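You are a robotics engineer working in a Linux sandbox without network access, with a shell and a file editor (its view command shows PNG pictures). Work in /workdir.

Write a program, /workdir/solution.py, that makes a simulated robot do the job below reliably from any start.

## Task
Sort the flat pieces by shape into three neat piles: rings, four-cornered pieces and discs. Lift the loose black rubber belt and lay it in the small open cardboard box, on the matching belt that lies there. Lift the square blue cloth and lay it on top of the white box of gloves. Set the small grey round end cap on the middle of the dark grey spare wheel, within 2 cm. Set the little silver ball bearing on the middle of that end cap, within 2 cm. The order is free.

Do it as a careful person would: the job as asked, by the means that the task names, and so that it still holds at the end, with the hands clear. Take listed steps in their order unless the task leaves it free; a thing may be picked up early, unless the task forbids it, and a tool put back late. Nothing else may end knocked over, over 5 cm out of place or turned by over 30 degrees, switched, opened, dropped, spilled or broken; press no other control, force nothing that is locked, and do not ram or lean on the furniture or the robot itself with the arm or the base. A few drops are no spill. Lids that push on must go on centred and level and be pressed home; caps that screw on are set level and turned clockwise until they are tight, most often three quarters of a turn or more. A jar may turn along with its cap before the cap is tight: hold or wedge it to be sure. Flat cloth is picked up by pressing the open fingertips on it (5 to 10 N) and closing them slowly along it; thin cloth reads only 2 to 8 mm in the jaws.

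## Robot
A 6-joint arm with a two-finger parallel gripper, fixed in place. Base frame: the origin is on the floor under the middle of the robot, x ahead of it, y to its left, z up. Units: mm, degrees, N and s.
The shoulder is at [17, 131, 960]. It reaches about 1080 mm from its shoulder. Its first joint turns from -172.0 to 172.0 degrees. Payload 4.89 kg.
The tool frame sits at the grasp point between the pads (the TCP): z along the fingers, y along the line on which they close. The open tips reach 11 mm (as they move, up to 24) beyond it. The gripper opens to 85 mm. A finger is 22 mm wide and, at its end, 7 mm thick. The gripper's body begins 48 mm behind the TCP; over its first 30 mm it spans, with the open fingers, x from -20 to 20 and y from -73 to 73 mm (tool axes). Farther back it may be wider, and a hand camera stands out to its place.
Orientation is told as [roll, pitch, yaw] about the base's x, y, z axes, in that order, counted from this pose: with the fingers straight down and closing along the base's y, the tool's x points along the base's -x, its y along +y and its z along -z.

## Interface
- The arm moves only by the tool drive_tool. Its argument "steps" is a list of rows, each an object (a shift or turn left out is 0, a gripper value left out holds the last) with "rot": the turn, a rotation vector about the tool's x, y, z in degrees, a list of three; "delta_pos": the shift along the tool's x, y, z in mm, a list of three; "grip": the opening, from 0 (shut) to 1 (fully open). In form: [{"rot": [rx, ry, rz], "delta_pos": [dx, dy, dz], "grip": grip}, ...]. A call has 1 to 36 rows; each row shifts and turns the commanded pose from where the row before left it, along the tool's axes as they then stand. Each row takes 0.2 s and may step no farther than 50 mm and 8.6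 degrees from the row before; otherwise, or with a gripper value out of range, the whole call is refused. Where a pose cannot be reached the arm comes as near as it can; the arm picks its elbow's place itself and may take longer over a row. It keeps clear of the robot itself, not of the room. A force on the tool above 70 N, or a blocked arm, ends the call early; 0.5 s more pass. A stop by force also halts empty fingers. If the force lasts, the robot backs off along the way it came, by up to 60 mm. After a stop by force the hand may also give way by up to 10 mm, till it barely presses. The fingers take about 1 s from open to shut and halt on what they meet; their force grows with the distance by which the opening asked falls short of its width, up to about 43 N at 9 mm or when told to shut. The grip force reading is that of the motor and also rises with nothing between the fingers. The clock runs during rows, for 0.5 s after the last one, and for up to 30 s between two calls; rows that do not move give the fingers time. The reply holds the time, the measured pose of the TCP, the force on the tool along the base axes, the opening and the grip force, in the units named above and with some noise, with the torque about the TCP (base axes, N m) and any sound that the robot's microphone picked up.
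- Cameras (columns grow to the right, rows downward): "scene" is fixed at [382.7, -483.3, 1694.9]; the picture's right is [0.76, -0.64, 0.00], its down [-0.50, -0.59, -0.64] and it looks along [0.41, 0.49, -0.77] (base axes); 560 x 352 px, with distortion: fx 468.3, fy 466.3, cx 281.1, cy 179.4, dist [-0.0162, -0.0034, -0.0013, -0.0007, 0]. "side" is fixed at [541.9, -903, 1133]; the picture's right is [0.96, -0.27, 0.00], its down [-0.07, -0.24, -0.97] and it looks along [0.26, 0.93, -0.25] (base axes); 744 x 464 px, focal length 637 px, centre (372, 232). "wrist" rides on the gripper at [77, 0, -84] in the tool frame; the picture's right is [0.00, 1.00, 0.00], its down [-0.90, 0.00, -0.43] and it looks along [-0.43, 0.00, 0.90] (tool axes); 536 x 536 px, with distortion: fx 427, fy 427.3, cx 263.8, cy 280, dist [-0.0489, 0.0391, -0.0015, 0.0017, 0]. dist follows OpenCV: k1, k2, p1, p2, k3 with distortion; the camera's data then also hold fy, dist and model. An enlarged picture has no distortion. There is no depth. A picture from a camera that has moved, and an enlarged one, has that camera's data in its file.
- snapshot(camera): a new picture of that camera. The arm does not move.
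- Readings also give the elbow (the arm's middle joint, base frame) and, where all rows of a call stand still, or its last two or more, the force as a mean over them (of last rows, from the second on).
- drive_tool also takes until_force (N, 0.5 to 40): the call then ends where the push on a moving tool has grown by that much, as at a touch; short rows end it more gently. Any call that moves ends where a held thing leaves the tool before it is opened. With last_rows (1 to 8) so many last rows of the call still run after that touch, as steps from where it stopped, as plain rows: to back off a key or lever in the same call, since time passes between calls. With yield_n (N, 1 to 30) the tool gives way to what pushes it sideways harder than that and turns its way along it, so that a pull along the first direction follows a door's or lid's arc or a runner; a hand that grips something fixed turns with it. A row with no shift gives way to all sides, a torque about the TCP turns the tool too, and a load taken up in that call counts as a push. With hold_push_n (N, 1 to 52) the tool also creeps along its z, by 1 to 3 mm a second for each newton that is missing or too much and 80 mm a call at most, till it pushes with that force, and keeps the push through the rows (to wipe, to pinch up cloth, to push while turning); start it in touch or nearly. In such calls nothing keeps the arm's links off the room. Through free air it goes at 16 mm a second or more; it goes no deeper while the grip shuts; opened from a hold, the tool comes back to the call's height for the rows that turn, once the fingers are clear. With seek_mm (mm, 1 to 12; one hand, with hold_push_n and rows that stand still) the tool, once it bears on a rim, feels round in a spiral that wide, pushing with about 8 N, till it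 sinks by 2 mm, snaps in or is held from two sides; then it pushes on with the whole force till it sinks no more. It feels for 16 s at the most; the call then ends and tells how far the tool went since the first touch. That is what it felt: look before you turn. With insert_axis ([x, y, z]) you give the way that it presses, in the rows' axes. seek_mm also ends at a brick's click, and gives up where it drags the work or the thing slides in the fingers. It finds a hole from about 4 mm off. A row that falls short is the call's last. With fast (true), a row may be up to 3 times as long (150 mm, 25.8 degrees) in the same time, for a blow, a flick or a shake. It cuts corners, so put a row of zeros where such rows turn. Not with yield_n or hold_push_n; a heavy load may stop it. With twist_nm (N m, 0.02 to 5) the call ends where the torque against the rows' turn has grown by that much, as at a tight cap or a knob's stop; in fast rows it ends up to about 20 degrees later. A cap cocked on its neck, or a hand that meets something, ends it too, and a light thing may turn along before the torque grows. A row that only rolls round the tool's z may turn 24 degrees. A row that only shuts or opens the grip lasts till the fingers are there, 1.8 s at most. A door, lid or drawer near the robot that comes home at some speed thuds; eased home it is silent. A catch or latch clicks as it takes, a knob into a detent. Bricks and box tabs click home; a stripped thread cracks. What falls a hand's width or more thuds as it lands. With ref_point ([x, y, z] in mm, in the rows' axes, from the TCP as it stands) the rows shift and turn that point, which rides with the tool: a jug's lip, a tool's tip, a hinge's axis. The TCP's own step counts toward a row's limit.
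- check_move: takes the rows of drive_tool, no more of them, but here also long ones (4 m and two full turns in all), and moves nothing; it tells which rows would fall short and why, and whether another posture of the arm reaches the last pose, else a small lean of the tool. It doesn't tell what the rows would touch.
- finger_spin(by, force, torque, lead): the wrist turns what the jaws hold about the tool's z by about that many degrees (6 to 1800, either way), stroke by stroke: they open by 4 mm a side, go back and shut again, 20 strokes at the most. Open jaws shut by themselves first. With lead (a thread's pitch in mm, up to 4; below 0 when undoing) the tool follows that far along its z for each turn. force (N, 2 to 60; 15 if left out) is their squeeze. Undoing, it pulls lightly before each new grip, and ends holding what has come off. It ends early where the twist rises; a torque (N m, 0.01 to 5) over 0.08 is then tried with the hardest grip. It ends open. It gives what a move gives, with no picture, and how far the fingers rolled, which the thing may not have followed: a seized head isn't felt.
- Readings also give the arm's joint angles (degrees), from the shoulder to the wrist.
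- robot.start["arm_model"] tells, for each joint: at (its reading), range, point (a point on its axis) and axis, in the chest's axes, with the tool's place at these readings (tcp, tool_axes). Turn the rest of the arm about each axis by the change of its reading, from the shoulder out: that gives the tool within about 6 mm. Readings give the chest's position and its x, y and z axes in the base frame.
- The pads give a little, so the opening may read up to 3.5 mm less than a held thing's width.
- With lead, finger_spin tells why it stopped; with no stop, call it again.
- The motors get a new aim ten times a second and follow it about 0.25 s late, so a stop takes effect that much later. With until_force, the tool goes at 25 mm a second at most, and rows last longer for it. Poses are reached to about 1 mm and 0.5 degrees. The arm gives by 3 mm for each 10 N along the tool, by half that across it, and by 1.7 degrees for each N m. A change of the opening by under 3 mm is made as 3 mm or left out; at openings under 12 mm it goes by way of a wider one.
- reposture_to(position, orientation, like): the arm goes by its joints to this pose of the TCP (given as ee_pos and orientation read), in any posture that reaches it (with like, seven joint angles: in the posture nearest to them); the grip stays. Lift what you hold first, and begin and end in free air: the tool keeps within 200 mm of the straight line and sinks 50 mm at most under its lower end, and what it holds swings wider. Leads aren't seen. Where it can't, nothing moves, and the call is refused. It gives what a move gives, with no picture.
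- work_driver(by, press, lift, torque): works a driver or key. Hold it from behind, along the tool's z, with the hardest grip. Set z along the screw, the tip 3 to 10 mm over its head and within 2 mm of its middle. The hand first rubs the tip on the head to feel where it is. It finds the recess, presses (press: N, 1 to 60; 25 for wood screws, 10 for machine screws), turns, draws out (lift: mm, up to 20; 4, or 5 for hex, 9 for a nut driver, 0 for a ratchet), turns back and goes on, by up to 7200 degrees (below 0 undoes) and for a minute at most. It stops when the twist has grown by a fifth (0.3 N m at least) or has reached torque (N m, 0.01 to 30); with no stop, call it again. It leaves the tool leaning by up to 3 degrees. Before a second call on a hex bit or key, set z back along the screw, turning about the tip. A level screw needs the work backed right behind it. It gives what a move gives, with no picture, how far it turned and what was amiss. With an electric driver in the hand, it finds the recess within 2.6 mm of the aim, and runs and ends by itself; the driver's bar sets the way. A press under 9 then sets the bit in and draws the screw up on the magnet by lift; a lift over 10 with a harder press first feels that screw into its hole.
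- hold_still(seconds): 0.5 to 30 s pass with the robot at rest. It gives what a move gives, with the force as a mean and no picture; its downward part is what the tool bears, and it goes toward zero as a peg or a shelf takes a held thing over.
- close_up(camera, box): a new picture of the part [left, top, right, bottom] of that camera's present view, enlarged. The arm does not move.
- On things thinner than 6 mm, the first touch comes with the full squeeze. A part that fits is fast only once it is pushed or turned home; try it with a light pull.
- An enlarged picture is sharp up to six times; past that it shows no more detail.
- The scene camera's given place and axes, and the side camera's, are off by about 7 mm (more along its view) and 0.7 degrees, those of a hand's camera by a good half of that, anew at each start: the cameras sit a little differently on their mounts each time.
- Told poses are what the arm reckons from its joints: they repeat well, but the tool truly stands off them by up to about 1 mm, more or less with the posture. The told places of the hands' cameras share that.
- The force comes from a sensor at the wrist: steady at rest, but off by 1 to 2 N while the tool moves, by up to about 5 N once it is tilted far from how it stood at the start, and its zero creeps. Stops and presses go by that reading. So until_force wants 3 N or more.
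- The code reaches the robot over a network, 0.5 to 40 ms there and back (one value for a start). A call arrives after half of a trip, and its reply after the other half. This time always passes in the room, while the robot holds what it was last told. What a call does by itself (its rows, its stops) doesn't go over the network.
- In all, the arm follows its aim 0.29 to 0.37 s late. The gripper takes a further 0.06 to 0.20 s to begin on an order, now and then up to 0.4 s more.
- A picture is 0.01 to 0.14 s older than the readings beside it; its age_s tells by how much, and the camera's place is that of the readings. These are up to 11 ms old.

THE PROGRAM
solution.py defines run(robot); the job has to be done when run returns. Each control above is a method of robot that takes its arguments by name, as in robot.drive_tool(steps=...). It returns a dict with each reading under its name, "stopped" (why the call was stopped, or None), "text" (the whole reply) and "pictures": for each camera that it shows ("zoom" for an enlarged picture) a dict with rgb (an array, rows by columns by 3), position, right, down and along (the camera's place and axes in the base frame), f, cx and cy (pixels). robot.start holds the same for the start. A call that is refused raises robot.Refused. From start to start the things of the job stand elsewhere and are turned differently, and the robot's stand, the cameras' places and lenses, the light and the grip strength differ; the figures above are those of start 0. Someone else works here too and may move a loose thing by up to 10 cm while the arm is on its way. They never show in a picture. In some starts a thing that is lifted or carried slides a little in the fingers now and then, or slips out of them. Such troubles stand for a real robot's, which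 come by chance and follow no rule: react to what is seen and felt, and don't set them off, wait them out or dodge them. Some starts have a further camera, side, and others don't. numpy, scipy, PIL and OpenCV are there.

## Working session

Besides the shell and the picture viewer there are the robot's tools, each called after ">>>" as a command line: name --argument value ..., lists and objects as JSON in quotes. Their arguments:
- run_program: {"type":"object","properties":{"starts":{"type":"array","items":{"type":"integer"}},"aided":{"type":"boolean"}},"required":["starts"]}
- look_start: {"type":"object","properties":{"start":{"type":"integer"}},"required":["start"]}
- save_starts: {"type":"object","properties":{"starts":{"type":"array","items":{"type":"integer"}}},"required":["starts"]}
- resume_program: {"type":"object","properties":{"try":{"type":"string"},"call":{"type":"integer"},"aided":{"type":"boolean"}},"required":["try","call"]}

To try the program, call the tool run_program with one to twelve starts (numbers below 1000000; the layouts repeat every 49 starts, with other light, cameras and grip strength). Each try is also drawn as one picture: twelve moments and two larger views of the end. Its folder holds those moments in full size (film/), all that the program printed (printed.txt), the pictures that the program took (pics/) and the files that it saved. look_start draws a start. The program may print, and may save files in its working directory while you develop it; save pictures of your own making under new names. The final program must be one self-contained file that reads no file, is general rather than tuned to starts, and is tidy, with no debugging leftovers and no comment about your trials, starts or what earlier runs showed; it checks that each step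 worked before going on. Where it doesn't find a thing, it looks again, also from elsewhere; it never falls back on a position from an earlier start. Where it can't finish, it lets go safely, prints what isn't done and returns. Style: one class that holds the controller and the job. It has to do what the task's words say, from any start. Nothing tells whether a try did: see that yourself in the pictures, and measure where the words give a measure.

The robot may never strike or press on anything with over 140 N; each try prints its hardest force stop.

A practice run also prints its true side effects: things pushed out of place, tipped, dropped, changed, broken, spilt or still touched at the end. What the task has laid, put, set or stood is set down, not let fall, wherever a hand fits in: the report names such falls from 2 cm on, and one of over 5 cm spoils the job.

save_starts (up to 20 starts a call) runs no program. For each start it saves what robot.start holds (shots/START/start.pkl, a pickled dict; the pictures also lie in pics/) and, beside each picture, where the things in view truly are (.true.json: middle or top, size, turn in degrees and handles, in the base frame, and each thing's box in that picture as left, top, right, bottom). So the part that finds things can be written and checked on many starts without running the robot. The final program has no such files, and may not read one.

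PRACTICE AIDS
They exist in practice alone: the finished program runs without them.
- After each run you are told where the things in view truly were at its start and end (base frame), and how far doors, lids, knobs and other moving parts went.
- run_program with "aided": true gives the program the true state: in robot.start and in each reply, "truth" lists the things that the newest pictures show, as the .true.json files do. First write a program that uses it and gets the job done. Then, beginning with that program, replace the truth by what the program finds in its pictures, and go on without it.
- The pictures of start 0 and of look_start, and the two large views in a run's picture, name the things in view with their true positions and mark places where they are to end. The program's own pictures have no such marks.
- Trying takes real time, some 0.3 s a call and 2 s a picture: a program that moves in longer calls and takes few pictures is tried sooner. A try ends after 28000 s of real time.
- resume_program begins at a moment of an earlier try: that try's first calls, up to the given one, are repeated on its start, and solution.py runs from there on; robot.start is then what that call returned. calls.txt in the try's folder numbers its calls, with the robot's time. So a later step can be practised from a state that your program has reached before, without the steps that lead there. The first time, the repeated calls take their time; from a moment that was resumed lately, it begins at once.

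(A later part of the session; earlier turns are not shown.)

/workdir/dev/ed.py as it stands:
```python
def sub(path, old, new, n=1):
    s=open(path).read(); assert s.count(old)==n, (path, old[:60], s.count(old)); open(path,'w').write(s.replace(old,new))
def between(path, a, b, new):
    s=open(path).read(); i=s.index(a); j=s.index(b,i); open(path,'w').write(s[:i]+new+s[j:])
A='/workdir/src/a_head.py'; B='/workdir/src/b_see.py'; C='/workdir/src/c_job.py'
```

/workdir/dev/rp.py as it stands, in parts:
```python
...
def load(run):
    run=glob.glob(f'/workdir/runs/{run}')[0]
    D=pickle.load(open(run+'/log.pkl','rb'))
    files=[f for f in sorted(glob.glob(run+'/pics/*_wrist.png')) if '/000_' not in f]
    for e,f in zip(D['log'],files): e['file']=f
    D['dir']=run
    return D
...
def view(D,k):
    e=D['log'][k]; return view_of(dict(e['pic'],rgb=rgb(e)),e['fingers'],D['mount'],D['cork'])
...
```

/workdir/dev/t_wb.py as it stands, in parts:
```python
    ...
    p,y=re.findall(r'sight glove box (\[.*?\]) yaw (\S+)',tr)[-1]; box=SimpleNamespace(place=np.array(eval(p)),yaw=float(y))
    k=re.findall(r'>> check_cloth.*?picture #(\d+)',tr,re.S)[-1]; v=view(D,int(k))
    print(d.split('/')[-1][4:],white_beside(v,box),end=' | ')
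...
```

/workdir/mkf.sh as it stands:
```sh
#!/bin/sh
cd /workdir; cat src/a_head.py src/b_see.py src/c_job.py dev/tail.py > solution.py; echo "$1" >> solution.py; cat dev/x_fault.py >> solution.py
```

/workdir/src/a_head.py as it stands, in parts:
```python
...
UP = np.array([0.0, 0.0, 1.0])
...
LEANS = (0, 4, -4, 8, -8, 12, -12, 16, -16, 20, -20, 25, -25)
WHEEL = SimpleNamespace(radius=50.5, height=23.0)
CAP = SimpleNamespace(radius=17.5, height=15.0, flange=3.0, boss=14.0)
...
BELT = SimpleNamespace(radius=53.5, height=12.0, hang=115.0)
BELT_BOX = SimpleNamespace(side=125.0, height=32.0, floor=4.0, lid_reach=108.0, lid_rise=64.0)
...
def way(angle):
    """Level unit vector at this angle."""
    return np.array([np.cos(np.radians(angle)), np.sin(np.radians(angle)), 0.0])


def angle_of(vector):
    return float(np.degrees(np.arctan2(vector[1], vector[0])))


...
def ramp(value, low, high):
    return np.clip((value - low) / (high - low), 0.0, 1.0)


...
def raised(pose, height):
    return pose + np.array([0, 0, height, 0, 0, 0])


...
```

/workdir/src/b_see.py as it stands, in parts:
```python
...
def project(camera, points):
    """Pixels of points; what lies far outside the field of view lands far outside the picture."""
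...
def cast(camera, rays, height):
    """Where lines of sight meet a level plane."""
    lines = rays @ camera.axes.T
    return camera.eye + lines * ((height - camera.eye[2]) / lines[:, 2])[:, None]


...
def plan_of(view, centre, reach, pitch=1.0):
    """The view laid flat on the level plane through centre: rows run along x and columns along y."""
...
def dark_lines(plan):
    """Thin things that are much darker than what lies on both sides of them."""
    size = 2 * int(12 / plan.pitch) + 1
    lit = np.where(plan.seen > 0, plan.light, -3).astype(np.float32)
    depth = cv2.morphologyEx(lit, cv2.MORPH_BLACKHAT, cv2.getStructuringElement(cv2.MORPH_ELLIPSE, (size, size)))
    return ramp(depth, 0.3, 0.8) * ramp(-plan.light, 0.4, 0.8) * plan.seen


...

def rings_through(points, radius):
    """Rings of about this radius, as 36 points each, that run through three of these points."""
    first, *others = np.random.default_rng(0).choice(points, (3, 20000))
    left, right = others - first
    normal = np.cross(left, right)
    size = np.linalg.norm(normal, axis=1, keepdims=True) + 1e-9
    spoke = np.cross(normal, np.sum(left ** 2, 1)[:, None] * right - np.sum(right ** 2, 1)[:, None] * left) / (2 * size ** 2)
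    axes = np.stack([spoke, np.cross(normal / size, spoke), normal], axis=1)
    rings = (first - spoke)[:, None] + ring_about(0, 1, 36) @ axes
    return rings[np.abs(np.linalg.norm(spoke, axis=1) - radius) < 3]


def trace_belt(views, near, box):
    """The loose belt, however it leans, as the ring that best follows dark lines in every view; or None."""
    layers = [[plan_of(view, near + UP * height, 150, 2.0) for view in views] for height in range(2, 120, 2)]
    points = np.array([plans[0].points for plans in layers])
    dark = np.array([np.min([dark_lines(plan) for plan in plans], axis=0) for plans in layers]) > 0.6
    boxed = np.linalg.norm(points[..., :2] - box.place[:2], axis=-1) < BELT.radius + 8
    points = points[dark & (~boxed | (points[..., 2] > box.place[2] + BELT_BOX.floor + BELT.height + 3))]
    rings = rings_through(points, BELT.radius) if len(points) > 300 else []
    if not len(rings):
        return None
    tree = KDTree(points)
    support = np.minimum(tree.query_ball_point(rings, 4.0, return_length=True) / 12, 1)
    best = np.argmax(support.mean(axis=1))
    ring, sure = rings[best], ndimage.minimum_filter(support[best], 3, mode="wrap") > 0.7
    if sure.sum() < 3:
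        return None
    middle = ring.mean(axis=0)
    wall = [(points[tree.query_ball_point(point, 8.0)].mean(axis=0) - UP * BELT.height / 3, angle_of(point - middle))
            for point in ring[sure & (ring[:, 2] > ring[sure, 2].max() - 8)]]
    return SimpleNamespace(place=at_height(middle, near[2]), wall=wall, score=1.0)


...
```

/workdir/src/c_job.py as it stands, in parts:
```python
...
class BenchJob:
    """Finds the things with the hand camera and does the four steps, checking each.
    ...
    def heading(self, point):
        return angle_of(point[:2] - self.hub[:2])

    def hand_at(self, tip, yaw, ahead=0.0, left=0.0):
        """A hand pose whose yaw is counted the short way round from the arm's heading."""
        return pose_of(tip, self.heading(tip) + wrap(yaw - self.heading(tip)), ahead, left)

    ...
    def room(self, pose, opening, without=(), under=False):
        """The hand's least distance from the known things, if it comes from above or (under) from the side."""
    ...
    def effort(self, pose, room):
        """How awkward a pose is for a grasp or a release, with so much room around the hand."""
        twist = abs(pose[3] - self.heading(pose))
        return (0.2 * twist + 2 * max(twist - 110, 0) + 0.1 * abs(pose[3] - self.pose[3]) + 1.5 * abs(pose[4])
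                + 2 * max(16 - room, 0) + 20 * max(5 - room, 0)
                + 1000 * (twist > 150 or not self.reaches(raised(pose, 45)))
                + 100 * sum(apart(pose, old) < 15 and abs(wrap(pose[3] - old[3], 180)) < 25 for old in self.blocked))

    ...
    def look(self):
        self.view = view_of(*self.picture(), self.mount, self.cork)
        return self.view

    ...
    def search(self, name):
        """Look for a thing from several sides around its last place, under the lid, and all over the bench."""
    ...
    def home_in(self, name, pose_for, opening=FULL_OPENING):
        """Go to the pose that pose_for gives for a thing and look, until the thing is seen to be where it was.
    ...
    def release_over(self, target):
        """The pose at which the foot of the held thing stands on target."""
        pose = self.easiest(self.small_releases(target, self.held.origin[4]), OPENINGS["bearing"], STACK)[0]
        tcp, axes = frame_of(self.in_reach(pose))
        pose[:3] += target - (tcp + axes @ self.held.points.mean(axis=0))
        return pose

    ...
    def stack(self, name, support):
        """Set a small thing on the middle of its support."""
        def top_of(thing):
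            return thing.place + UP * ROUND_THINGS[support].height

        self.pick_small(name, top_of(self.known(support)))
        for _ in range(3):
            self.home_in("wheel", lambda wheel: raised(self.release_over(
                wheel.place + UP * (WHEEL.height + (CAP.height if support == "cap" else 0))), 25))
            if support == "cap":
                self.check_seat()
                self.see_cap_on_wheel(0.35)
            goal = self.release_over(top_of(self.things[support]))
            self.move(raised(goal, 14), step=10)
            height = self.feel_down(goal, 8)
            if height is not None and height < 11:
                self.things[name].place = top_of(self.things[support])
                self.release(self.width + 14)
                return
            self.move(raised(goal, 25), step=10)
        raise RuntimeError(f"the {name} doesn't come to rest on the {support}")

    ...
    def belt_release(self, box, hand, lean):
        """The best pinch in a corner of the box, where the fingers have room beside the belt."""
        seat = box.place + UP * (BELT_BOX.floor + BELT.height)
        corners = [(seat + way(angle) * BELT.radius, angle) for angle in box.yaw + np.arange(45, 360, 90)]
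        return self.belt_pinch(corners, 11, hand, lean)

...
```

View /workdir/v/m1.png

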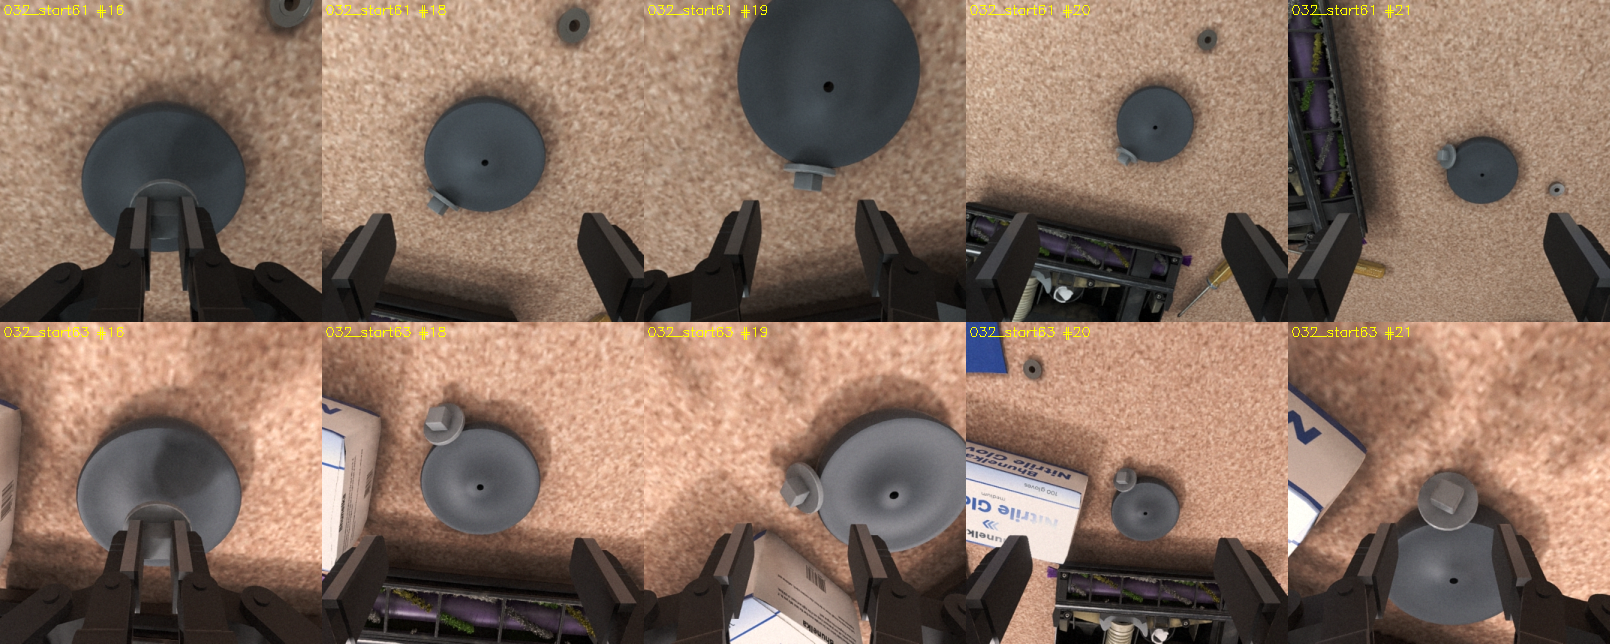

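```bash
cd /workdir; cat > /tmp/e.py <<'EOF'
exec(open('/workdir/dev/ed.py').read())
sub(C,'''            self.home_in("wheel", lambda wheel: raised(self.release_over(
                wheel.place + UP * (WHEEL.height + (CAP.height if support == "cap" else 0))), 25))
''','''            wheel = self.home_in("wheel", lambda seen: raised(self.release_over(
                seen.place + UP * (WHEEL.height + (CAP.height if support == "cap" else 0))), 25))
''')
sub(C,'''            if height is not None and height < 11:
''','''            if height is not None and height < 11 and find_wheel(self.look(), wheel.place, 6).score > 0.25:
''')
EOF
python /tmp/e.py; cat >> dev/tail.py <<'EOF'
_fw=find_wheel
def find_wheel(view, near, within):
    t=_fw(view,near,within)
    if within<10: print(f'under {t.score:.2f}')
    return t
EOF
./mkf.sh "SEED=1; WHICH=[]; STALE=1"
```

```text
(no output)
```

>>> run_program --starts '[61,63,65,66,67,68]' --aided true

```text
start 61: the program ran to its end; ended at 234 s after 142 calls; force stops 0; side effects: none; picture: runs/033_start61/film.png
truly, at the start (base frame, mm): roll end cap middle [783.0, 468.0, 788.0], turned -108.0 degrees; spare wheel middle [876.0, 266.0, 791.0], turned 30.0 degrees; ball bearing middle [761.0, 296.0, 783.0], turned 14.0 degrees; new belt middle [875.0, 450.0, 786.0]; belt box middle [745.0, 705.0, 796.0], turned 12.0 degrees; microfibre cloth middle [682.0, -152.0, 783.0], its own corners [[562.0, -40.0, 783.0], [569.0, -264.0, 784.0], [795.0, -259.0, 783.0], [788.0, -35.0, 784.0]], 100% lying open; box of nitrile gloves middle [942.0, -114.0, 813.0], turned 8.0 degrees
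truly, at the end (base frame, mm): roll end cap middle [875.0, 265.0, 811.0], turned -162.0 degrees; spare wheel middle [876.0, 266.0, 791.0], turned 30.0 degrees; ball bearing middle [876.0, 264.0, 822.0], turned -4.0 degrees; new belt middle [737.0, 703.0, 803.0]; belt box middle [745.0, 705.0, 796.0], turned 12.0 degrees; microfibre cloth middle [951.0, -110.0, 854.0], its own corners [[930.0, -73.0, 849.0], [830.0, -66.0, 849.0], [856.0, -155.0, 849.0], [978.0, -188.0, 835.0]], 54% lying open; box of nitrile gloves middle [942.0, -114.0, 813.0], turned 8.0 degrees; drill clutch ring middle [1002.0, -306.0, 978.0], turned to 60.0 degrees (shut 0.0, open 120.0); drill chuck middle [1031.0, -293.0, 978.0], turned to 0.0 degrees (shut 0.0, open 360.0); yellow direction slider middle [959.0, -326.0, 951.0], slid to 0.0 (shut -5.0, open 5.0); drill trigger middle [973.0, -320.0, 934.0], slid to -0.0 (shut 0.0, open 8.0); brown cordless drill middle [936.0, -337.0, 916.0], turned 25.0 degrees; sole plate screw middle [1062.0, 44.0, 828.0], turned -90.0 degrees; brown-band battery middle [955.0, -328.0, 811.0], turned 25.0 degrees; black pen torch middle [1136.0, -150.0, 791.0], turned -90.0 degrees
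truly, parts that move: worn bristle barrel turns from 0 (shut) to 360 (open) degrees: -0 at the start, -0 to -0 on the way, -0 at the end; white height cam turns from 0 (shut) to 180 (open) degrees: 0 at the start, 0 to 0 on the way, 0 at the end; belt box lid turns from 0 (shut) to 150 (open) degrees: 150 at the start, 150 to 150 on the way, 150 at the end; new bristle barrel turns from 0 (shut) to 360 (open) degrees: 0 at the start, 0 to 0 on the way, 0 at the end; west vacuum wheel turns from 0 (shut) to 360 (open) degrees: -0 at the start, -0 to -0 on the way, -0 at the end; yellow direction slider slides from -5 (shut) to 5 (open) mm: 0 at the start, 0 to 0 on the way, 0 at the end; drill trigger slides from 0 (shut) to 8 (open) mm: -0 at the start, -0 to -0 on the way, -0 at the end; drill clutch ring turns from 0 (shut) to 120 (open) degrees: 60 at the start, 60 to 60 on the way, 60 at the end
STALE belt box [75.  8.  0.]
STALE cap [-71.  16.   0.]
STALE belt [-71.  24.   0.]
under 0.76
136s LATE bearing [-9. 13.  0.]
141s set_bearing: RuntimeError("the fingers didn't come down on the surface")
under 0.74
176s LATE cloth [ 12. -26.   0.]
All four steps are done and checked.
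234s 32 pictures

start 63: the program ran to its end; ended at 248 s after 150 calls; force stops 0; side effects: none; picture: runs/033_start63/film.png
truly, at the start (base frame, mm): roll end cap middle [644.0, 243.0, 788.0], turned -141.0 degrees; spare wheel middle [958.0, 107.0, 791.0], turned -66.0 degrees; ball bearing middle [781.0, -53.0, 783.0], turned -144.0 degrees; new belt middle [875.0, 400.0, 786.0]; belt box middle [625.0, 545.0, 796.0], turned -73.0 degrees; microfibre cloth middle [682.0, -202.0, 783.0], its own corners [[562.0, -90.0, 783.0], [568.0, -314.0, 784.0], [795.0, -309.0, 783.0], [788.0, -85.0, 784.0]], 100% lying open; box of nitrile gloves middle [950.0, -95.0, 813.0], turned -102.0 degrees
truly, at the end (base frame, mm): roll end cap middle [957.0, 107.0, 811.0], turned -173.0 degrees; spare wheel middle [958.0, 107.0, 791.0], turned -66.0 degrees; ball bearing middle [958.0, 107.0, 822.0], turned -138.0 degrees; new belt middle [623.0, 548.0, 804.0]; belt box middle [625.0, 545.0, 796.0], turned -73.0 degrees; microfibre cloth middle [947.0, -87.0, 850.0], its own corners [[897.0, -71.0, 848.0], [844.0, -77.0, 806.0], [863.0, -135.0, 842.0], [1031.0, -147.0, 782.0]], 48% lying open; box of nitrile gloves middle [950.0, -95.0, 813.0], turned -102.0 degrees; drill clutch ring middle [1002.0, -356.0, 978.0], turned to 60.0 degrees (shut 0.0, open 120.0); drill chuck middle [1031.0, -343.0, 978.0], turned to 0.0 degrees (shut 0.0, open 360.0); sole plate screw middle [1062.0, -6.0, 828.0], turned -90.0 degrees; brown cordless drill middle [936.0, -387.0, 916.0], turned 25.0 degrees; sole plate screw middle [1120.0, 3.0, 852.0], turned -90.0 degrees; worn bristle barrel middle [1086.0, 141.0, 820.0], turned to -0.0 degrees (shut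 0.0, open 360.0); black pen torch middle [1136.0, -200.0, 791.0], turned -90.0 degrees; brown-band battery middle [955.0, -378.0, 811.0], turned 25.0 degrees; black sole plate middle [1162.0, 150.0, 861.0], turned -90.0 degrees
truly, parts that move: belt box lid turns from 0 (shut) to 150 (open) degrees: 150 at the start, 150 to 150 on the way, 150 at the end; worn bristle barrel turns from 0 (shut) to 360 (open) degrees: -0 at the start, -0 to -0 on the way, -0 at the end; white height cam turns from 0 (shut) to 180 (open) degrees: 0 at the start, 0 to 0 on the way, 0 at the end; new bristle barrel turns from 0 (shut) to 360 (open) degrees: 0 at the start, 0 to 0 on the way, 0 at the end; east vacuum wheel turns from 0 (shut) to 360 (open) degrees: 0 at the start, 0 to 0 on the way, 0 at the end; drill chuck turns from 0 (shut) to 360 (open) degrees: 0 at the start, 0 to 0 on the way, 0 at the end; drill clutch ring turns from 0 (shut) to 120 (open) degrees: 60 at the start, 60 to 60 on the way, 60 at the end; west vacuum wheel turns from 0 (shut) to 360 (open) degrees: -0 at the start, -0 to -0 on the way, -0 at the end
STALE wheel [ 20. -79.   0.]
STALE belt box [48. 43.  0.]
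STALE cap [-81. -28.   0.]
107s search cap
under 0.75
147s LATE bearing [-55.   9.   0.]
155s set_bearing: RuntimeError('the fingers missed the bearing')
161s search bearing
under 0.73
195s LATE cloth [ 53. -16.   0.]
All four steps are done and checked.
248s 34 pictures

start 65: the program ran to its end; ended at 304 s after 179 calls; force stops 0; side effects: none; picture: runs/033_start65/film.png
truly, at the start (base frame, mm): roll end cap middle [669.0, -7.0, 788.0], turned -60.0 degrees; spare wheel middle [915.0, 82.0, 791.0], turned 171.0 degrees; ball bearing middle [613.0, 122.0, 783.0], turned -62.0 degrees; new belt middle [825.0, 400.0, 786.0]; belt box middle [606.0, 345.0, 796.0], turned -55.0 degrees; microfibre cloth middle [632.0, -202.0, 783.0], its own corners [[512.0, -90.0, 783.0], [518.0, -314.0, 784.0], [745.0, -309.0, 783.0], [738.0, -85.0, 784.0]], 100% lying open; box of nitrile gloves middle [875.0, -180.0, 813.0], turned 99.0 degrees; brown cordless drill middle [886.0, -387.0, 916.0], turned 25.0 degrees
truly, at the end (base frame, mm): roll end cap middle [914.0, 82.0, 811.0], turned -84.0 degrees; spare wheel middle [915.0, 82.0, 791.0], turned 171.0 degrees; ball bearing middle [914.0, 81.0, 822.0], turned -61.0 degrees; new belt middle [603.0, 339.0, 804.0]; belt box middle [605.0, 342.0, 796.0], turned -55.0 degrees; microfibre cloth middle [874.0, -173.0, 851.0], its own corners [[894.0, -150.0, 849.0], [783.0, -123.0, 798.0], [769.0, -217.0, 843.0], [924.0, -156.0, 849.0]], 52% lying open; box of nitrile gloves middle [875.0, -180.0, 813.0], turned 99.0 degrees; drill clutch ring middle [952.0, -356.0, 978.0], turned to 60.0 degrees (shut 0.0, open 120.0); drill chuck middle [981.0, -343.0, 978.0], turned to 0.0 degrees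 (shut 0.0, open 360.0); yellow direction slider middle [909.0, -376.0, 951.0], slid to 0.0 (shut -5.0, open 5.0); drill trigger middle [923.0, -370.0, 934.0], slid to -0.0 (shut 0.0, open 8.0); brown cordless drill middle [886.0, -387.0, 916.0], turned 25.0 degrees; sole plate screw middle [1012.0, -6.0, 828.0], turned -90.0 degrees; brown-band battery middle [905.0, -378.0, 811.0], turned 25.0 degrees; sole plate screw middle [1070.0, 3.0, 852.0], turned -90.0 degrees; black pen torch middle [1086.0, -200.0, 791.0], turned -90.0 degrees
truly, parts that move: drill trigger slides from 0 (shut) to 8 (open) mm: -0 at the start, -0 to -0 on the way, -0 at the end; drill clutch ring turns from 0 (shut) to 120 (open) degrees: 60 at the start, 60 to 60 on the way, 60 at the end; yellow direction slider slides from -5 (shut) to 5 (open) mm: 0 at the start, 0 to 0 on the way, 0 at the end; belt box lid turns from 0 (shut) to 150 (open) degrees: 150 at the start, 150 to 150 on the way, 150 at the end; worn bristle barrel turns from 0 (shut) to 360 (open) degrees: -0 at the start, -0 to -0 on the way, -0 at the end; white height cam turns from 0 (shut) to 180 (open) degrees: 0 at the start, 0 to 0 on the way, 0 at the end; west vacuum wheel turns from 0 (shut) to 360 (open) degrees: -0 at the start, -0 to -0 on the way, -0 at the end; new bristle barrel turns from 0 (shut) to 360 (open) degrees: 0 at the start, 0 to 0 on the way, 0 at the end
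STALE bearing [ 46. -49.   0.]
STALE glove box [-33.  67.   0.]
STALE cap [-63.  74.   0.]
67s LATE belt [51. -2.  0.]
75s box_belt: RuntimeError('the fingers missed the belt')
105s LATE belt box [-49.  47.   0.]
112s box_belt: RuntimeError("the belt doesn't go down into the box")
under 0.73
under 0.77
All four steps are done and checked.
304s 39 pictures

start 66: the program ran to its end; ended at 229 s after 144 calls; force stops 0; side effects: none; picture: runs/033_start66/film.png
truly, at the start (base frame, mm): roll end cap middle [726.0, 291.0, 788.0], turned 17.0 degrees; spare wheel middle [887.0, 204.0, 791.0], turned -87.0 degrees; ball bearing middle [796.0, 169.0, 783.0], turned -109.0 degrees; new belt middle [875.0, 350.0, 786.0]; belt box middle [656.0, 440.0, 796.0], turned 45.0 degrees; microfibre cloth middle [682.0, -252.0, 783.0], its own corners [[562.0, -140.0, 783.0], [569.0, -364.0, 784.0], [795.0, -359.0, 783.0], [788.0, -135.0, 784.0]], 100% lying open; box of nitrile gloves middle [940.0, -143.0, 813.0], turned -92.0 degrees
truly, at the end (base frame, mm): roll end cap middle [885.0, 203.0, 811.0], turned 14.0 degrees; spare wheel middle [887.0, 204.0, 791.0], turned -87.0 degrees; ball bearing middle [886.0, 203.0, 822.0], turned -110.0 degrees; new belt middle [655.0, 443.0, 804.0]; belt box middle [656.0, 440.0, 796.0], turned 45.0 degrees; microfibre cloth middle [940.0, -145.0, 849.0], its own corners [[916.0, -127.0, 849.0], [842.0, -112.0, 799.0], [856.0, -231.0, 837.0], [975.0, -167.0, 849.0]], 59% lying open; box of nitrile gloves middle [940.0, -143.0, 813.0], turned -92.0 degrees; drill clutch ring middle [1002.0, -406.0, 978.0], turned to 60.0 degrees (shut 0.0, open 120.0); drill chuck middle [1031.0, -392.0, 978.0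], turned to 0.0 degrees (shut 0.0, open 360.0); sole plate screw middle [1062.0, -56.0, 828.0], turned -90.0 degrees; drill trigger middle [973.0, -419.0, 934.0], slid to -0.0 (shut 0.0, open 8.0); brown cordless drill middle [936.0, -436.0, 916.0], turned 25.0 degrees; sole plate screw middle [1120.0, -47.0, 852.0], turned -90.0 degrees; worn bristle barrel middle [1086.0, 91.0, 820.0], turned to -0.0 degrees (shut 0.0, open 360.0); black pen torch middle [1136.0, -250.0, 791.0], turned -90.0 degrees; brown-band battery middle [955.0, -427.0, 811.0], turned 25.0 degrees
truly, parts that move: belt box lid turns from 0 (shut) to 150 (open) degrees: 150 at the start, 150 to 150 on the way, 150 at the end; worn bristle barrel turns from 0 (shut) to 360 (open) degrees: -0 at the start, -0 to -0 on the way, -0 at the end; white height cam turns from 0 (shut) to 180 (open) degrees: 0 at the start, 0 to 0 on the way, 0 at the end; new bristle barrel turns from 0 (shut) to 360 (open) degrees: 0 at the start, 0 to 0 on the way, 0 at the end; west vacuum wheel turns from 0 (shut) to 360 (open) degrees: -0 at the start, -0 to -0 on the way, -0 at the end; drill trigger slides from 0 (shut) to 8 (open) mm: -0 at the start, -0 to -0 on the way, -0 at the end; drill clutch ring turns from 0 (shut) to 120 (open) degrees: 60 at the start, 60 to 60 on the way, 60 at the end; drill chuck turns from 0 (shut) to 360 (open) degrees: 0 at the start, 0 to 0 on the way, 0 at the end
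STALE glove box [-26.  89.   0.]
STALE bearing [-8. 79.  0.]
STALE belt box [-66. -30.   0.]
100s LATE cap [46. 33.  0.]
108s set_cap: RuntimeError('the fingers missed the cap')
under 0.77
under 0.76
174s LATE cloth [26. -5.  0.]
All four steps are done and checked.
229s 32 pictures

start 67: the program ran to its end; ended at 551 s after 368 calls; force stops 0; side effects: none; picture: runs/033_start67/film.png
truly, at the start (base frame, mm): roll end cap middle [840.0, 157.0, 788.0], turned 125.0 degrees; spare wheel middle [948.0, 189.0, 791.0], turned -56.0 degrees; ball bearing middle [749.0, 102.0, 783.0], turned -125.0 degrees; new belt middle [925.0, 400.0, 786.0]; belt box middle [858.0, 595.0, 796.0], turned -150.0 degrees; microfibre cloth middle [732.0, -202.0, 783.0], its own corners [[612.0, -90.0, 783.0], [618.0, -314.0, 784.0], [845.0, -309.0, 783.0], [838.0, -85.0, 784.0]], 100% lying open; box of nitrile gloves middle [1003.0, -182.0, 813.0], turned -67.0 degrees
truly, at the end (base frame, mm): roll end cap middle [945.0, 187.0, 811.0], turned 102.0 degrees; spare wheel middle [948.0, 189.0, 791.0], turned -56.0 degrees; ball bearing middle [946.0, 187.0, 822.0], turned -128.0 degrees; new belt middle [865.0, 570.0, 804.0]; belt box middle [860.0, 563.0, 796.0], turned -154.0 degrees; microfibre cloth middle [1003.0, -184.0, 851.0], its own corners [[1018.0, -138.0, 849.0], [899.0, -171.0, 805.0], [917.0, -237.0, 818.0], [1042.0, -201.0, 848.0]], 54% lying open; box of nitrile gloves middle [1003.0, -182.0, 813.0], turned -67.0 degrees; drill clutch ring middle [1052.0, -356.0, 978.0], turned to 60.0 degrees (shut 0.0, open 120.0); yellow direction slider middle [1009.0, -376.0, 951.0], slid to 0.0 (shut -5.0, open 5.0); drill chuck middle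 [1081.0, -343.0, 978.0], turned to 0.0 degrees (shut 0.0, open 360.0); brown cordless drill middle [986.0, -387.0, 916.0], turned 25.0 degrees; drill trigger middle [1023.0, -370.0, 934.0], slid to -0.0 (shut 0.0, open 8.0); sole plate screw middle [1112.0, -6.0, 828.0], turned -90.0 degrees; brown-band battery middle [1005.0, -378.0, 811.0], turned 25.0 degrees; sole plate screw middle [1170.0, 3.0, 852.0], turned -90.0 degrees; black pen torch middle [1186.0, -200.0, 791.0], turned -90.0 degrees
truly, parts that move: belt box lid turns from 0 (shut) to 150 (open) degrees: 150 at the start, 149.2 to 150 on the way, 149.4 at the end; worn bristle barrel turns from 0 (shut) to 360 (open) degrees: -0 at the start, -0 to -0 on the way, -0 at the end; new bristle barrel turns from 0 (shut) to 360 (open) degrees: 0 at the start, 0 to 0 on the way, 0 at the end; white height cam turns from 0 (shut) to 180 (open) degrees: 0 at the start, 0 to 0 on the way, 0 at the end; west vacuum wheel turns from 0 (shut) to 360 (open) degrees: -0 at the start, -0 to -0 on the way, -0 at the end; east vacuum wheel turns from 0 (shut) to 360 (open) degrees: 0 at the start, 0 to 0 on the way, 0 at the end; drill clutch ring turns from 0 (shut) to 120 (open) degrees: 60 at the start, 60 to 60 on the way, 60 at the end; drill chuck turns from 0 (shut) to 360 (open) degrees: 0 at the start, 0 to 0 on the way, 0 at the end
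STALE wheel [36. 50.  0.]
STALE cap [-79. -15.   0.]
STALE cloth [-76. -38.   0.]
80s LATE belt box [14. 15.  0.]
98s check_belt: RuntimeError("the belt isn't in the box")
119s box_belt: RuntimeError("the fingers didn't come down on the surface")
142s box_belt: RuntimeError("the fingers didn't come down on the surface")
165s box_belt: RuntimeError("the fingers didn't come down on the surface")
172s search cap
under 0.72
207s LATE bearing [-31.  52.   0.]
216s set_bearing: RuntimeError('the fingers missed the bearing')
221s search bearing
under 0.73
300s check_belt: RuntimeError("the belt lies across the box's rim")
335s box_belt: RuntimeError("the fingers didn't come down on the surface")
359s box_belt: RuntimeError("the fingers didn't come down on the surface")
383s box_belt: RuntimeError("the fingers didn't come down on the surface")
411s box_belt: RuntimeError("the fingers didn't come down on the surface")
420s check_belt: RuntimeError("the belt lies across the box's rim")
462s box_belt: RuntimeError('the fingers missed the belt')
490s box_belt: RuntimeError("the fingers didn't come down on the surface")
513s box_belt: RuntimeError("the fingers didn't come down on the surface")
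535s box_belt: RuntimeError("the fingers didn't come down on the surface")
541s check_belt: RuntimeError("the belt lies across the box's rim")
Not done: belt into its box (the belt lies across the box's rim).
551s 90 pictures

start 68: the program ran to its end; ended at 286 s after 186 calls; force stops 0; side effects: none; picture: runs/033_start68/film.png
truly, at the start (base frame, mm): roll end cap middle [700.0, 182.0, 788.0], turned 160.0 degrees; spare wheel middle [878.0, 182.0, 791.0], turned 109.0 degrees; ball bearing middle [781.0, 17.0, 783.0], turned 83.0 degrees; new belt middle [875.0, 400.0, 786.0]; belt box middle [673.0, 323.0, 796.0], turned -6.0 degrees; microfibre cloth middle [682.0, -202.0, 783.0], its own corners [[562.0, -90.0, 783.0], [569.0, -314.0, 784.0], [795.0, -309.0, 783.0], [788.0, -85.0, 784.0]], 100% lying open; box of nitrile gloves middle [939.0, -197.0, 813.0], turned 6.0 degrees; boxed belt middle [673.0, 323.0, 790.0]; belt box lid middle [686.0, 441.0, 845.0], turned to 150.0 degrees (shut 0.0, open 150.0)
truly, at the end (base frame, mm): roll end cap middle [876.0, 183.0, 811.0], turned 102.0 degrees; spare wheel middle [878.0, 182.0, 791.0], turned 109.0 degrees; ball bearing middle [877.0, 182.0, 822.0], turned 96.0 degrees; new belt middle [672.0, 329.0, 801.0]; belt box middle [673.0, 323.0, 796.0], turned -6.0 degrees; microfibre cloth middle [934.0, -196.0, 855.0], its own corners [[956.0, -173.0, 849.0], [812.0, -150.0, 851.0], [823.0, -201.0, 849.0], [964.0, -243.0, 851.0]], 56% lying open; box of nitrile gloves middle [939.0, -197.0, 813.0], turned 6.0 degrees; drill clutch ring middle [1002.0, -356.0, 978.0], turned to 60.0 degrees (shut 0.0, open 120.0); drill chuck middle [1031.0, -342.0, 978.0], turned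 to 0.0 degrees (shut 0.0, open 360.0); yellow direction slider middle [959.0, -376.0, 951.0], slid to 0.0 (shut -5.0, open 5.0); brown cordless drill middle [936.0, -386.0, 916.0], turned 25.0 degrees; drill trigger middle [973.0, -369.0, 934.0], slid to -0.0 (shut 0.0, open 8.0); brown-band battery middle [955.0, -377.0, 811.0], turned 25.0 degrees; sole plate screw middle [1062.0, -6.0, 828.0], turned -90.0 degrees; sole plate screw middle [1120.0, 3.0, 852.0], turned -90.0 degrees; black pen torch middle [1136.0, -200.0, 791.0], turned -90.0 degrees
truly, parts that move: belt box lid turns from 0 (shut) to 150 (open) degrees: 150 at the start, 150 to 150 on the way, 150 at the end; worn bristle barrel turns from 0 (shut) to 360 (open) degrees: -0 at the start, -0 to -0 on the way, -0 at the end; white height cam turns from 0 (shut) to 180 (open) degrees: 0 at the start, 0 to 0 on the way, 0 at the end; west vacuum wheel turns from 0 (shut) to 360 (open) degrees: -0 at the start, -0 to -0 on the way, -0 at the end; east vacuum wheel turns from 0 (shut) to 360 (open) degrees: 0 at the start, 0 to 0 on the way, 0 at the end; drill trigger slides from 0 (shut) to 8 (open) mm: -0 at the start, -0 to -0 on the way, -0 at the end; drill clutch ring turns from 0 (shut) to 120 (open) degrees: 60 at the start, 60 to 60 on the way, 60 at the end; drill chuck turns from 0 (shut) to 360 (open) degrees: 0 at the start, 0 to 0 on the way, 0 at the end
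STALE cloth [-99.  -2.   0.]
STALE bearing [ 68. -32.   0.]
STALE wheel [-50. -52.   0.]
78s LATE belt box [-28.  14.   0.]
95s check_belt: RuntimeError("the belt isn't in the box")
145s LATE cap [48.  5.  0.]
154s set_cap: RuntimeError('the fingers missed the cap')
176s search wheel
under 0.74
under 0.75
All four steps are done and checked.
286s 42 pictures
```

```bash
cd /workdir; sed -n '/>> check_belt/,$p' runs/033_start67/trace.txt | grep -E 'picture|sight belt|>> (box|check)_belt|!!|until' | cut -c1-120 | head -34; grep -A3 '>> check_belt' runs/033_start67/trace.txt | grep picture
```

```text
>> check_belt
    95.4 picture #11
         sight belt box [859.3, 594.4, 779.4] yaw 300 score 0.75
    97.9 picture #12
         sight belt box [859.2, 594.2, 779.4] yaw 300 score 0.75
!! check_belt RuntimeError("the belt isn't in the box")
>> box_belt
   100.3 picture #13
         sight belt box [859.3, 594.2, 779.4] yaw 300 score 0.75
   105.1 picture #14
   108.9 picture #15
   112.7 picture #16
   118.6 drive 6 {'until_force': 3.5} -> [829.9, 638.6, 816.2, 33.5, 25.0, 0.0] w 18.5 F [0.3, -0.7, 1.8] stopped in row
!! box_belt RuntimeError("the fingers didn't come down on the surface")
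>> box_belt
   123.5 picture #17
         sight belt box [859.3, 594.8, 779.4] yaw 300 score 0.75
   128.0 picture #18
   131.8 picture #19
   135.6 picture #20
   141.6 drive 6 {'until_force': 3.5} -> [878.2, 550.0, 816.3, 25.4, 19.9, -0.4] w 18.0 F [-0.5, 0.0, 0.6] stopped in ro
!! box_belt RuntimeError("the fingers didn't come down on the surface")
>> box_belt
   146.4 picture #21
         sight belt box [860.3, 589.5, 779.4] yaw 302 score 0.75
   151.0 picture #22
   154.9 picture #23
   158.7 picture #24
   164.7 drive 6 {'until_force': 3.5} -> [824.2, 629.1, 815.3, 41.6, 19.8, 0.1] w 18.0 F [0.3, -0.6, 1.6] stopped in row
!! box_belt RuntimeError("the fingers didn't come down on the surface")
   171.9 picture #25
   175.0 picture #26
   178.4 picture #27
   181.5 drive 6 {'until_force': 3.5} -> [841.7, 158.3, 788.8, 35.7, 11.6, -0.1] w 47.3 F [0.0, -0.5, 0.6]  
    95.4 picture #11
   299.7 picture #43
   418.0 picture #64
   541.2 picture #86
```

```bash
cd /workdir; python dev/rp.py 033_start67:12,14,16,43,86; cat runs/033_start67/log.pkl >/dev/null; python - <<'EOF'
exec(open('/workdir/dev/rp.py').read().split("if __name__")[0])
D=load('033_start67')
for k in (12,43,64,86):
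    print(k,[(o['name'],o.get('middle')) for o in D['log'][k]['truth'] if 'belt' in o['name']])
EOF
```

```text
12 [('new belt', None), ('belt box', None), ('belt box lid', None), ('boxed belt', None)]
43 [('new belt', None), ('belt box', None), ('belt box lid', None), ('boxed belt', None)]
64 [('new belt', None), ('belt box', None), ('boxed belt', None), ('belt box lid', None)]
86 [('new belt', None), ('belt box', None), ('belt box lid', None), ('boxed belt', None)]
```

View /workdir/v/m1.png

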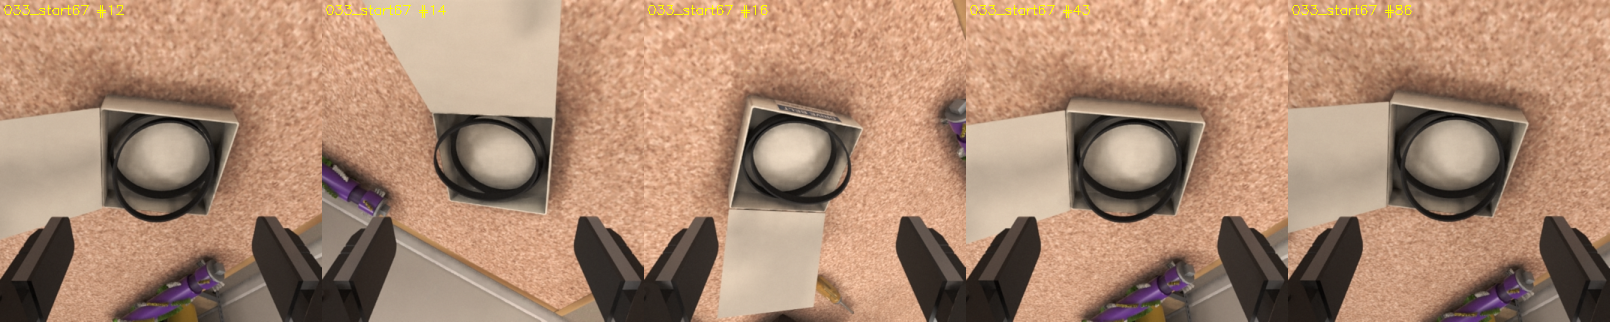

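```bash
cd /workdir; cat > /tmp/d.py <<'EOF'
exec(open('/workdir/dev/rp.py').read().split("if __name__")[0])
exec(open('/workdir/src/c_job.py').read())
D=load('033_start67')
st=pickle.load(open(sorted(glob.glob('/workdir/shots/*/start.pkl'))[0],'rb'))
job=BenchJob(SimpleNamespace(start=st)); job.bench=D['bench']
box=SimpleNamespace(place=np.array([859.3,594.2,779.4]),yaw=300.,score=1); job.things['belt box']=box
job.pose=D['log'][16]['pose']
vs=[view(D,k) for k in (14,15,16)]
b=trace_belt(vs,box.place+[14,15,0],box)
for f,a in b.wall:
    o=f-box.place
    best=min(((job.effort(p,r),r,h,l,p[3]) for h in(1,-1) for l in LEANS for p in [job.hand_at(f+UP*11*np.sin(np.radians(abs(l))),a+90*h,l)] for r in [job.room(p,18,['belt'])]))
    print(f,round(a),'in box axes',round(o@way(300)),round(o@way(30)),np.round(best,1))
for h in (1,-1):
    print(h,[round(job.belt_release(box,h,l)[1]) for l in LEANS])
print(job.hub, job.heading(box.place))
EOF
python /tmp/d.py
```

```text
[810.6 572.4 798.7] -152 in box axes -5 -53 [1175.8   -1.     1.     0.   -62.4]
[819.9 630.8 796.2] 138 in box axes -51 -16 [181.8  -0.4  -1.   20.   47.6]
[826.6 636.7 796.6] 128 in box axes -53 -7 [180.8  -0.1  -1.   25.   37.6]
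[833.6 641.6 797.2] 118 in box axes -54 1 [200.2  -1.   -1.   25.   27.6]
[895.2 625.7 797.3] 38 in box axes -9 47 [1167.    -0.7   -1.     0.   -52.4]
[899.8 618.9 797.4] 28 in box axes -1 47 [1143.6    0.5   -1.     0.   -62.4]
1 [1128, 1151, 1151, 1164, 1164, 1176, 1183, 1168, 1175, 162, 252, 157, 247]
-1 [1129, 1152, 1152, 1164, 1164, 1176, 1176, 1169, 1169, 168, 236, 163, 231]
[ 60.    0.1 960.2] 36.62306712620043
```

```bash
cd /workdir; cat > /tmp/d.py <<'EOF'
exec(open('/workdir/dev/rp.py').read().split("if __name__")[0])
D=load('033_start67')
box=SimpleNamespace(place=np.array([859.3,594.2,779.4]),yaw=300.,score=1)
views=[view(D,k) for k in (14,15,16)]; near=box.place+[14,15,0]
for v in views: d=box.place-v.eye; print(round(angle_of(d)),round(np.degrees(np.arccos(-d[2]/np.linalg.norm(d)))))
layers = [[plan_of(view, near + UP * height, 150, 2.0) for view in views] for height in range(2, 120, 2)]
points = np.array([plans[0].points for plans in layers])
dark = np.array([np.min([dark_lines(plan) for plan in plans], axis=0) for plans in layers]) > 0.6
ims=[]
for k in range(6,26,2):
    im=np.dstack([dark_lines(p) for p in layers[k]])[25:125,25:125]*255
    im=cv2.resize(im.astype(np.uint8),None,fx=3,fy=3,interpolation=cv2.INTER_NEAREST); cv2.putText(im,f'{points[k,0,0,2]:.0f}',(3,14),0,.5,(0,255,255)); ims.append(im)
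cv2.imwrite('/workdir/v/m1.png',np.vstack([np.hstack(ims[:5]),np.hstack(ims[5:])]))
EOF
python /tmp/d.py
```

```text
96 34
36 33
-23 34
```

View /workdir/v/m1.png

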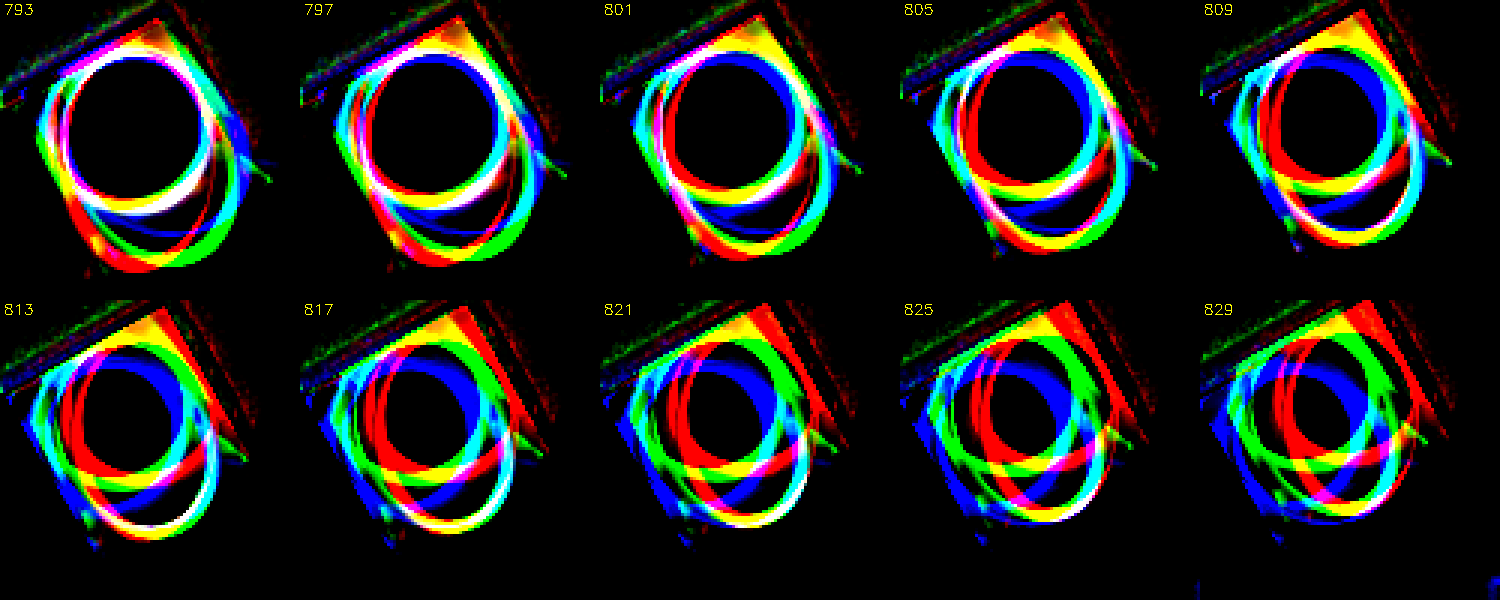

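```bash
cd /workdir; cat > /tmp/e.py <<'EOF'
exec(open('/workdir/dev/ed.py').read())
sub(B,'''def rings_through(points, radius):
    """Rings of about this radius, as 36 points each, that run through three of these points."""
    first, *others = np.random.default_rng(0).choice(points, (3, 20000))''','''def rings_through(points, least, most):
    """Rings with a radius between least and most, as 36 points each, that run through three of these points."""
    first, *others = np.random.default_rng(0).choice(points, (3, 20000))''')
sub(B,'''    return rings[np.abs(np.linalg.norm(spoke, axis=1) - radius) < 3]''','''    radius = np.linalg.norm(spoke, axis=1)
    return rings[(radius > least) & (radius < most)]''')
sub(B,'rings_through(points, BELT.radius)','rings_through(points, 0.75 * BELT.radius, 1.1 * BELT.radius)')
sub(B,'''    best = np.argmax(support.mean(axis=1))
''','''    above_rim = ramp(rings[..., 2] - box.place[2] - BELT_BOX.height, -8, 2)
    best = np.argmax(np.sum(support * (1 + 2 * above_rim), axis=1))
''')
EOF
python /tmp/e.py
cat > dev/t_ring.py <<'EOF'
exec(open('/workdir/dev/rp.py').read().split("if __name__")[0])
import re, time
ims=[]
for run in sorted(glob.glob('/workdir/runs/028_*')+glob.glob('/workdir/runs/029_*')+glob.glob('/workdir/runs/033_*6[78]')):
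    D=load(run.split('/')[-1]); L=open(run+'/trace.txt').read().split('\n')
    box=None; seq=[]; inbelt=False; count=0
    for l in L:
        if l.startswith('>>'): inbelt='box_belt' in l; seq=[]
        m=re.search(r'sight belt box \[(.*)\] yaw (\S+)',l)
        if m and inbelt: box=SimpleNamespace(place=np.array(eval(m[1])),yaw=float(m[2])); seq=[]
        elif 'sight' in l: seq=[]
        m=re.search(r'picture #(\d+)',l)
        if m and inbelt:
            seq.append(int(m[1]))
            if len(seq)==3 and count<(2 if '028' in run or '67' in run else 1):
                count+=1
                vs=[view(D,k) for k in seq]
                near=cast(vs[1],np.array([[0,0,1.]]),D['bench'])[0]
                t=time.time(); r=trace_belt(vs,near,box)
                if not r: print(run[-11:],seq,'none'); continue
                w=np.array([f for f,a in r.wall])
                print(run[-11:],seq,f'{time.time()-t:.1f}s',len(w),w[:,2].min().round(),w[:,2].max().round())
                for k,v in list(zip(seq,vs))[::2]:
                    im=cv2.imread(D['log'][k]['file'])
                    for f,a in r.wall:
                        p,q=project(v,np.array([f+UP*4-way(a)*4,f+UP*4+way(a)*4])).astype(int); cv2.line(im,tuple(map(int,p)),tuple(map(int,q)),(0,255,0),2)
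                    c=np.clip(project(v,r.place+UP*20).astype(int),130,400)
                    im=im[c[1]-130:c[1]+130,c[0]-130:c[0]+130]; im=cv2.resize(im,(180,180),interpolation=cv2.INTER_AREA)
                    cv2.putText(im,f'{run[-10:-8]} {run[-2:]} #{k}',(3,14),0,.45,(255,0,0)); ims.append(im)
while len(ims)%8: ims.append(ims[0]*0)
cv2.imwrite('/workdir/v/m1.png',np.vstack([np.hstack(ims[k:k+8]) for k in range(0,len(ims),8)]))
EOF
python dev/t_ring.py
```

```text
028_start49 [12, 13, 14] 1.2s 11 797.0 800.0
028_start49 [17, 18, 19] 1.2s 13 797.0 803.0
028_start50 [11, 12, 13] 1.4s 13 811.0 818.0
028_start50 [15, 16, 17] 1.1s 13 804.0 816.0
028_start51 [12, 13, 14] 1.2s 4 800.0 803.0
028_start51 [17, 18, 19] 1.3s 12 807.0 815.0
028_start52 [12, 13, 14] 1.3s 11 799.0 801.0
028_start52 [17, 18, 19] 1.1s 9 798.0 805.0
028_start53 [11, 12, 13] 1.0s 3 823.0 831.0
028_start54 [12, 13, 14] 0.8s 3 850.0 854.0
028_start54 [16, 17, 18] 1.0s 8 821.0 828.0
028_start56 [12, 13, 14] 1.2s 14 797.0 802.0
028_start56 [16, 17, 18] 1.2s 9 802.0 806.0
028_start85 [11, 12, 13] 1.3s 9 803.0 814.0
029_start49 [12, 13, 14] 1.3s 10 796.0 798.0
029_start50 [11, 12, 13] 1.2s 14 813.0 821.0
029_start51 [12, 13, 14] 1.5s 13 799.0 802.0
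029_start52 [12, 13, 14] 1.3s 14 799.0 800.0
029_start54 [11, 12, 13] 1.2s 10 817.0 824.0
029_start56 [12, 13, 14] 1.1s 14 804.0 812.0
033_start67 [14, 15, 16] 1.1s 8 811.0 816.0
033_start67 [18, 19, 20] 1.0s 8 812.0 819.0
033_start68 [14, 15, 16] 1.1s 12 812.0 821.0
```

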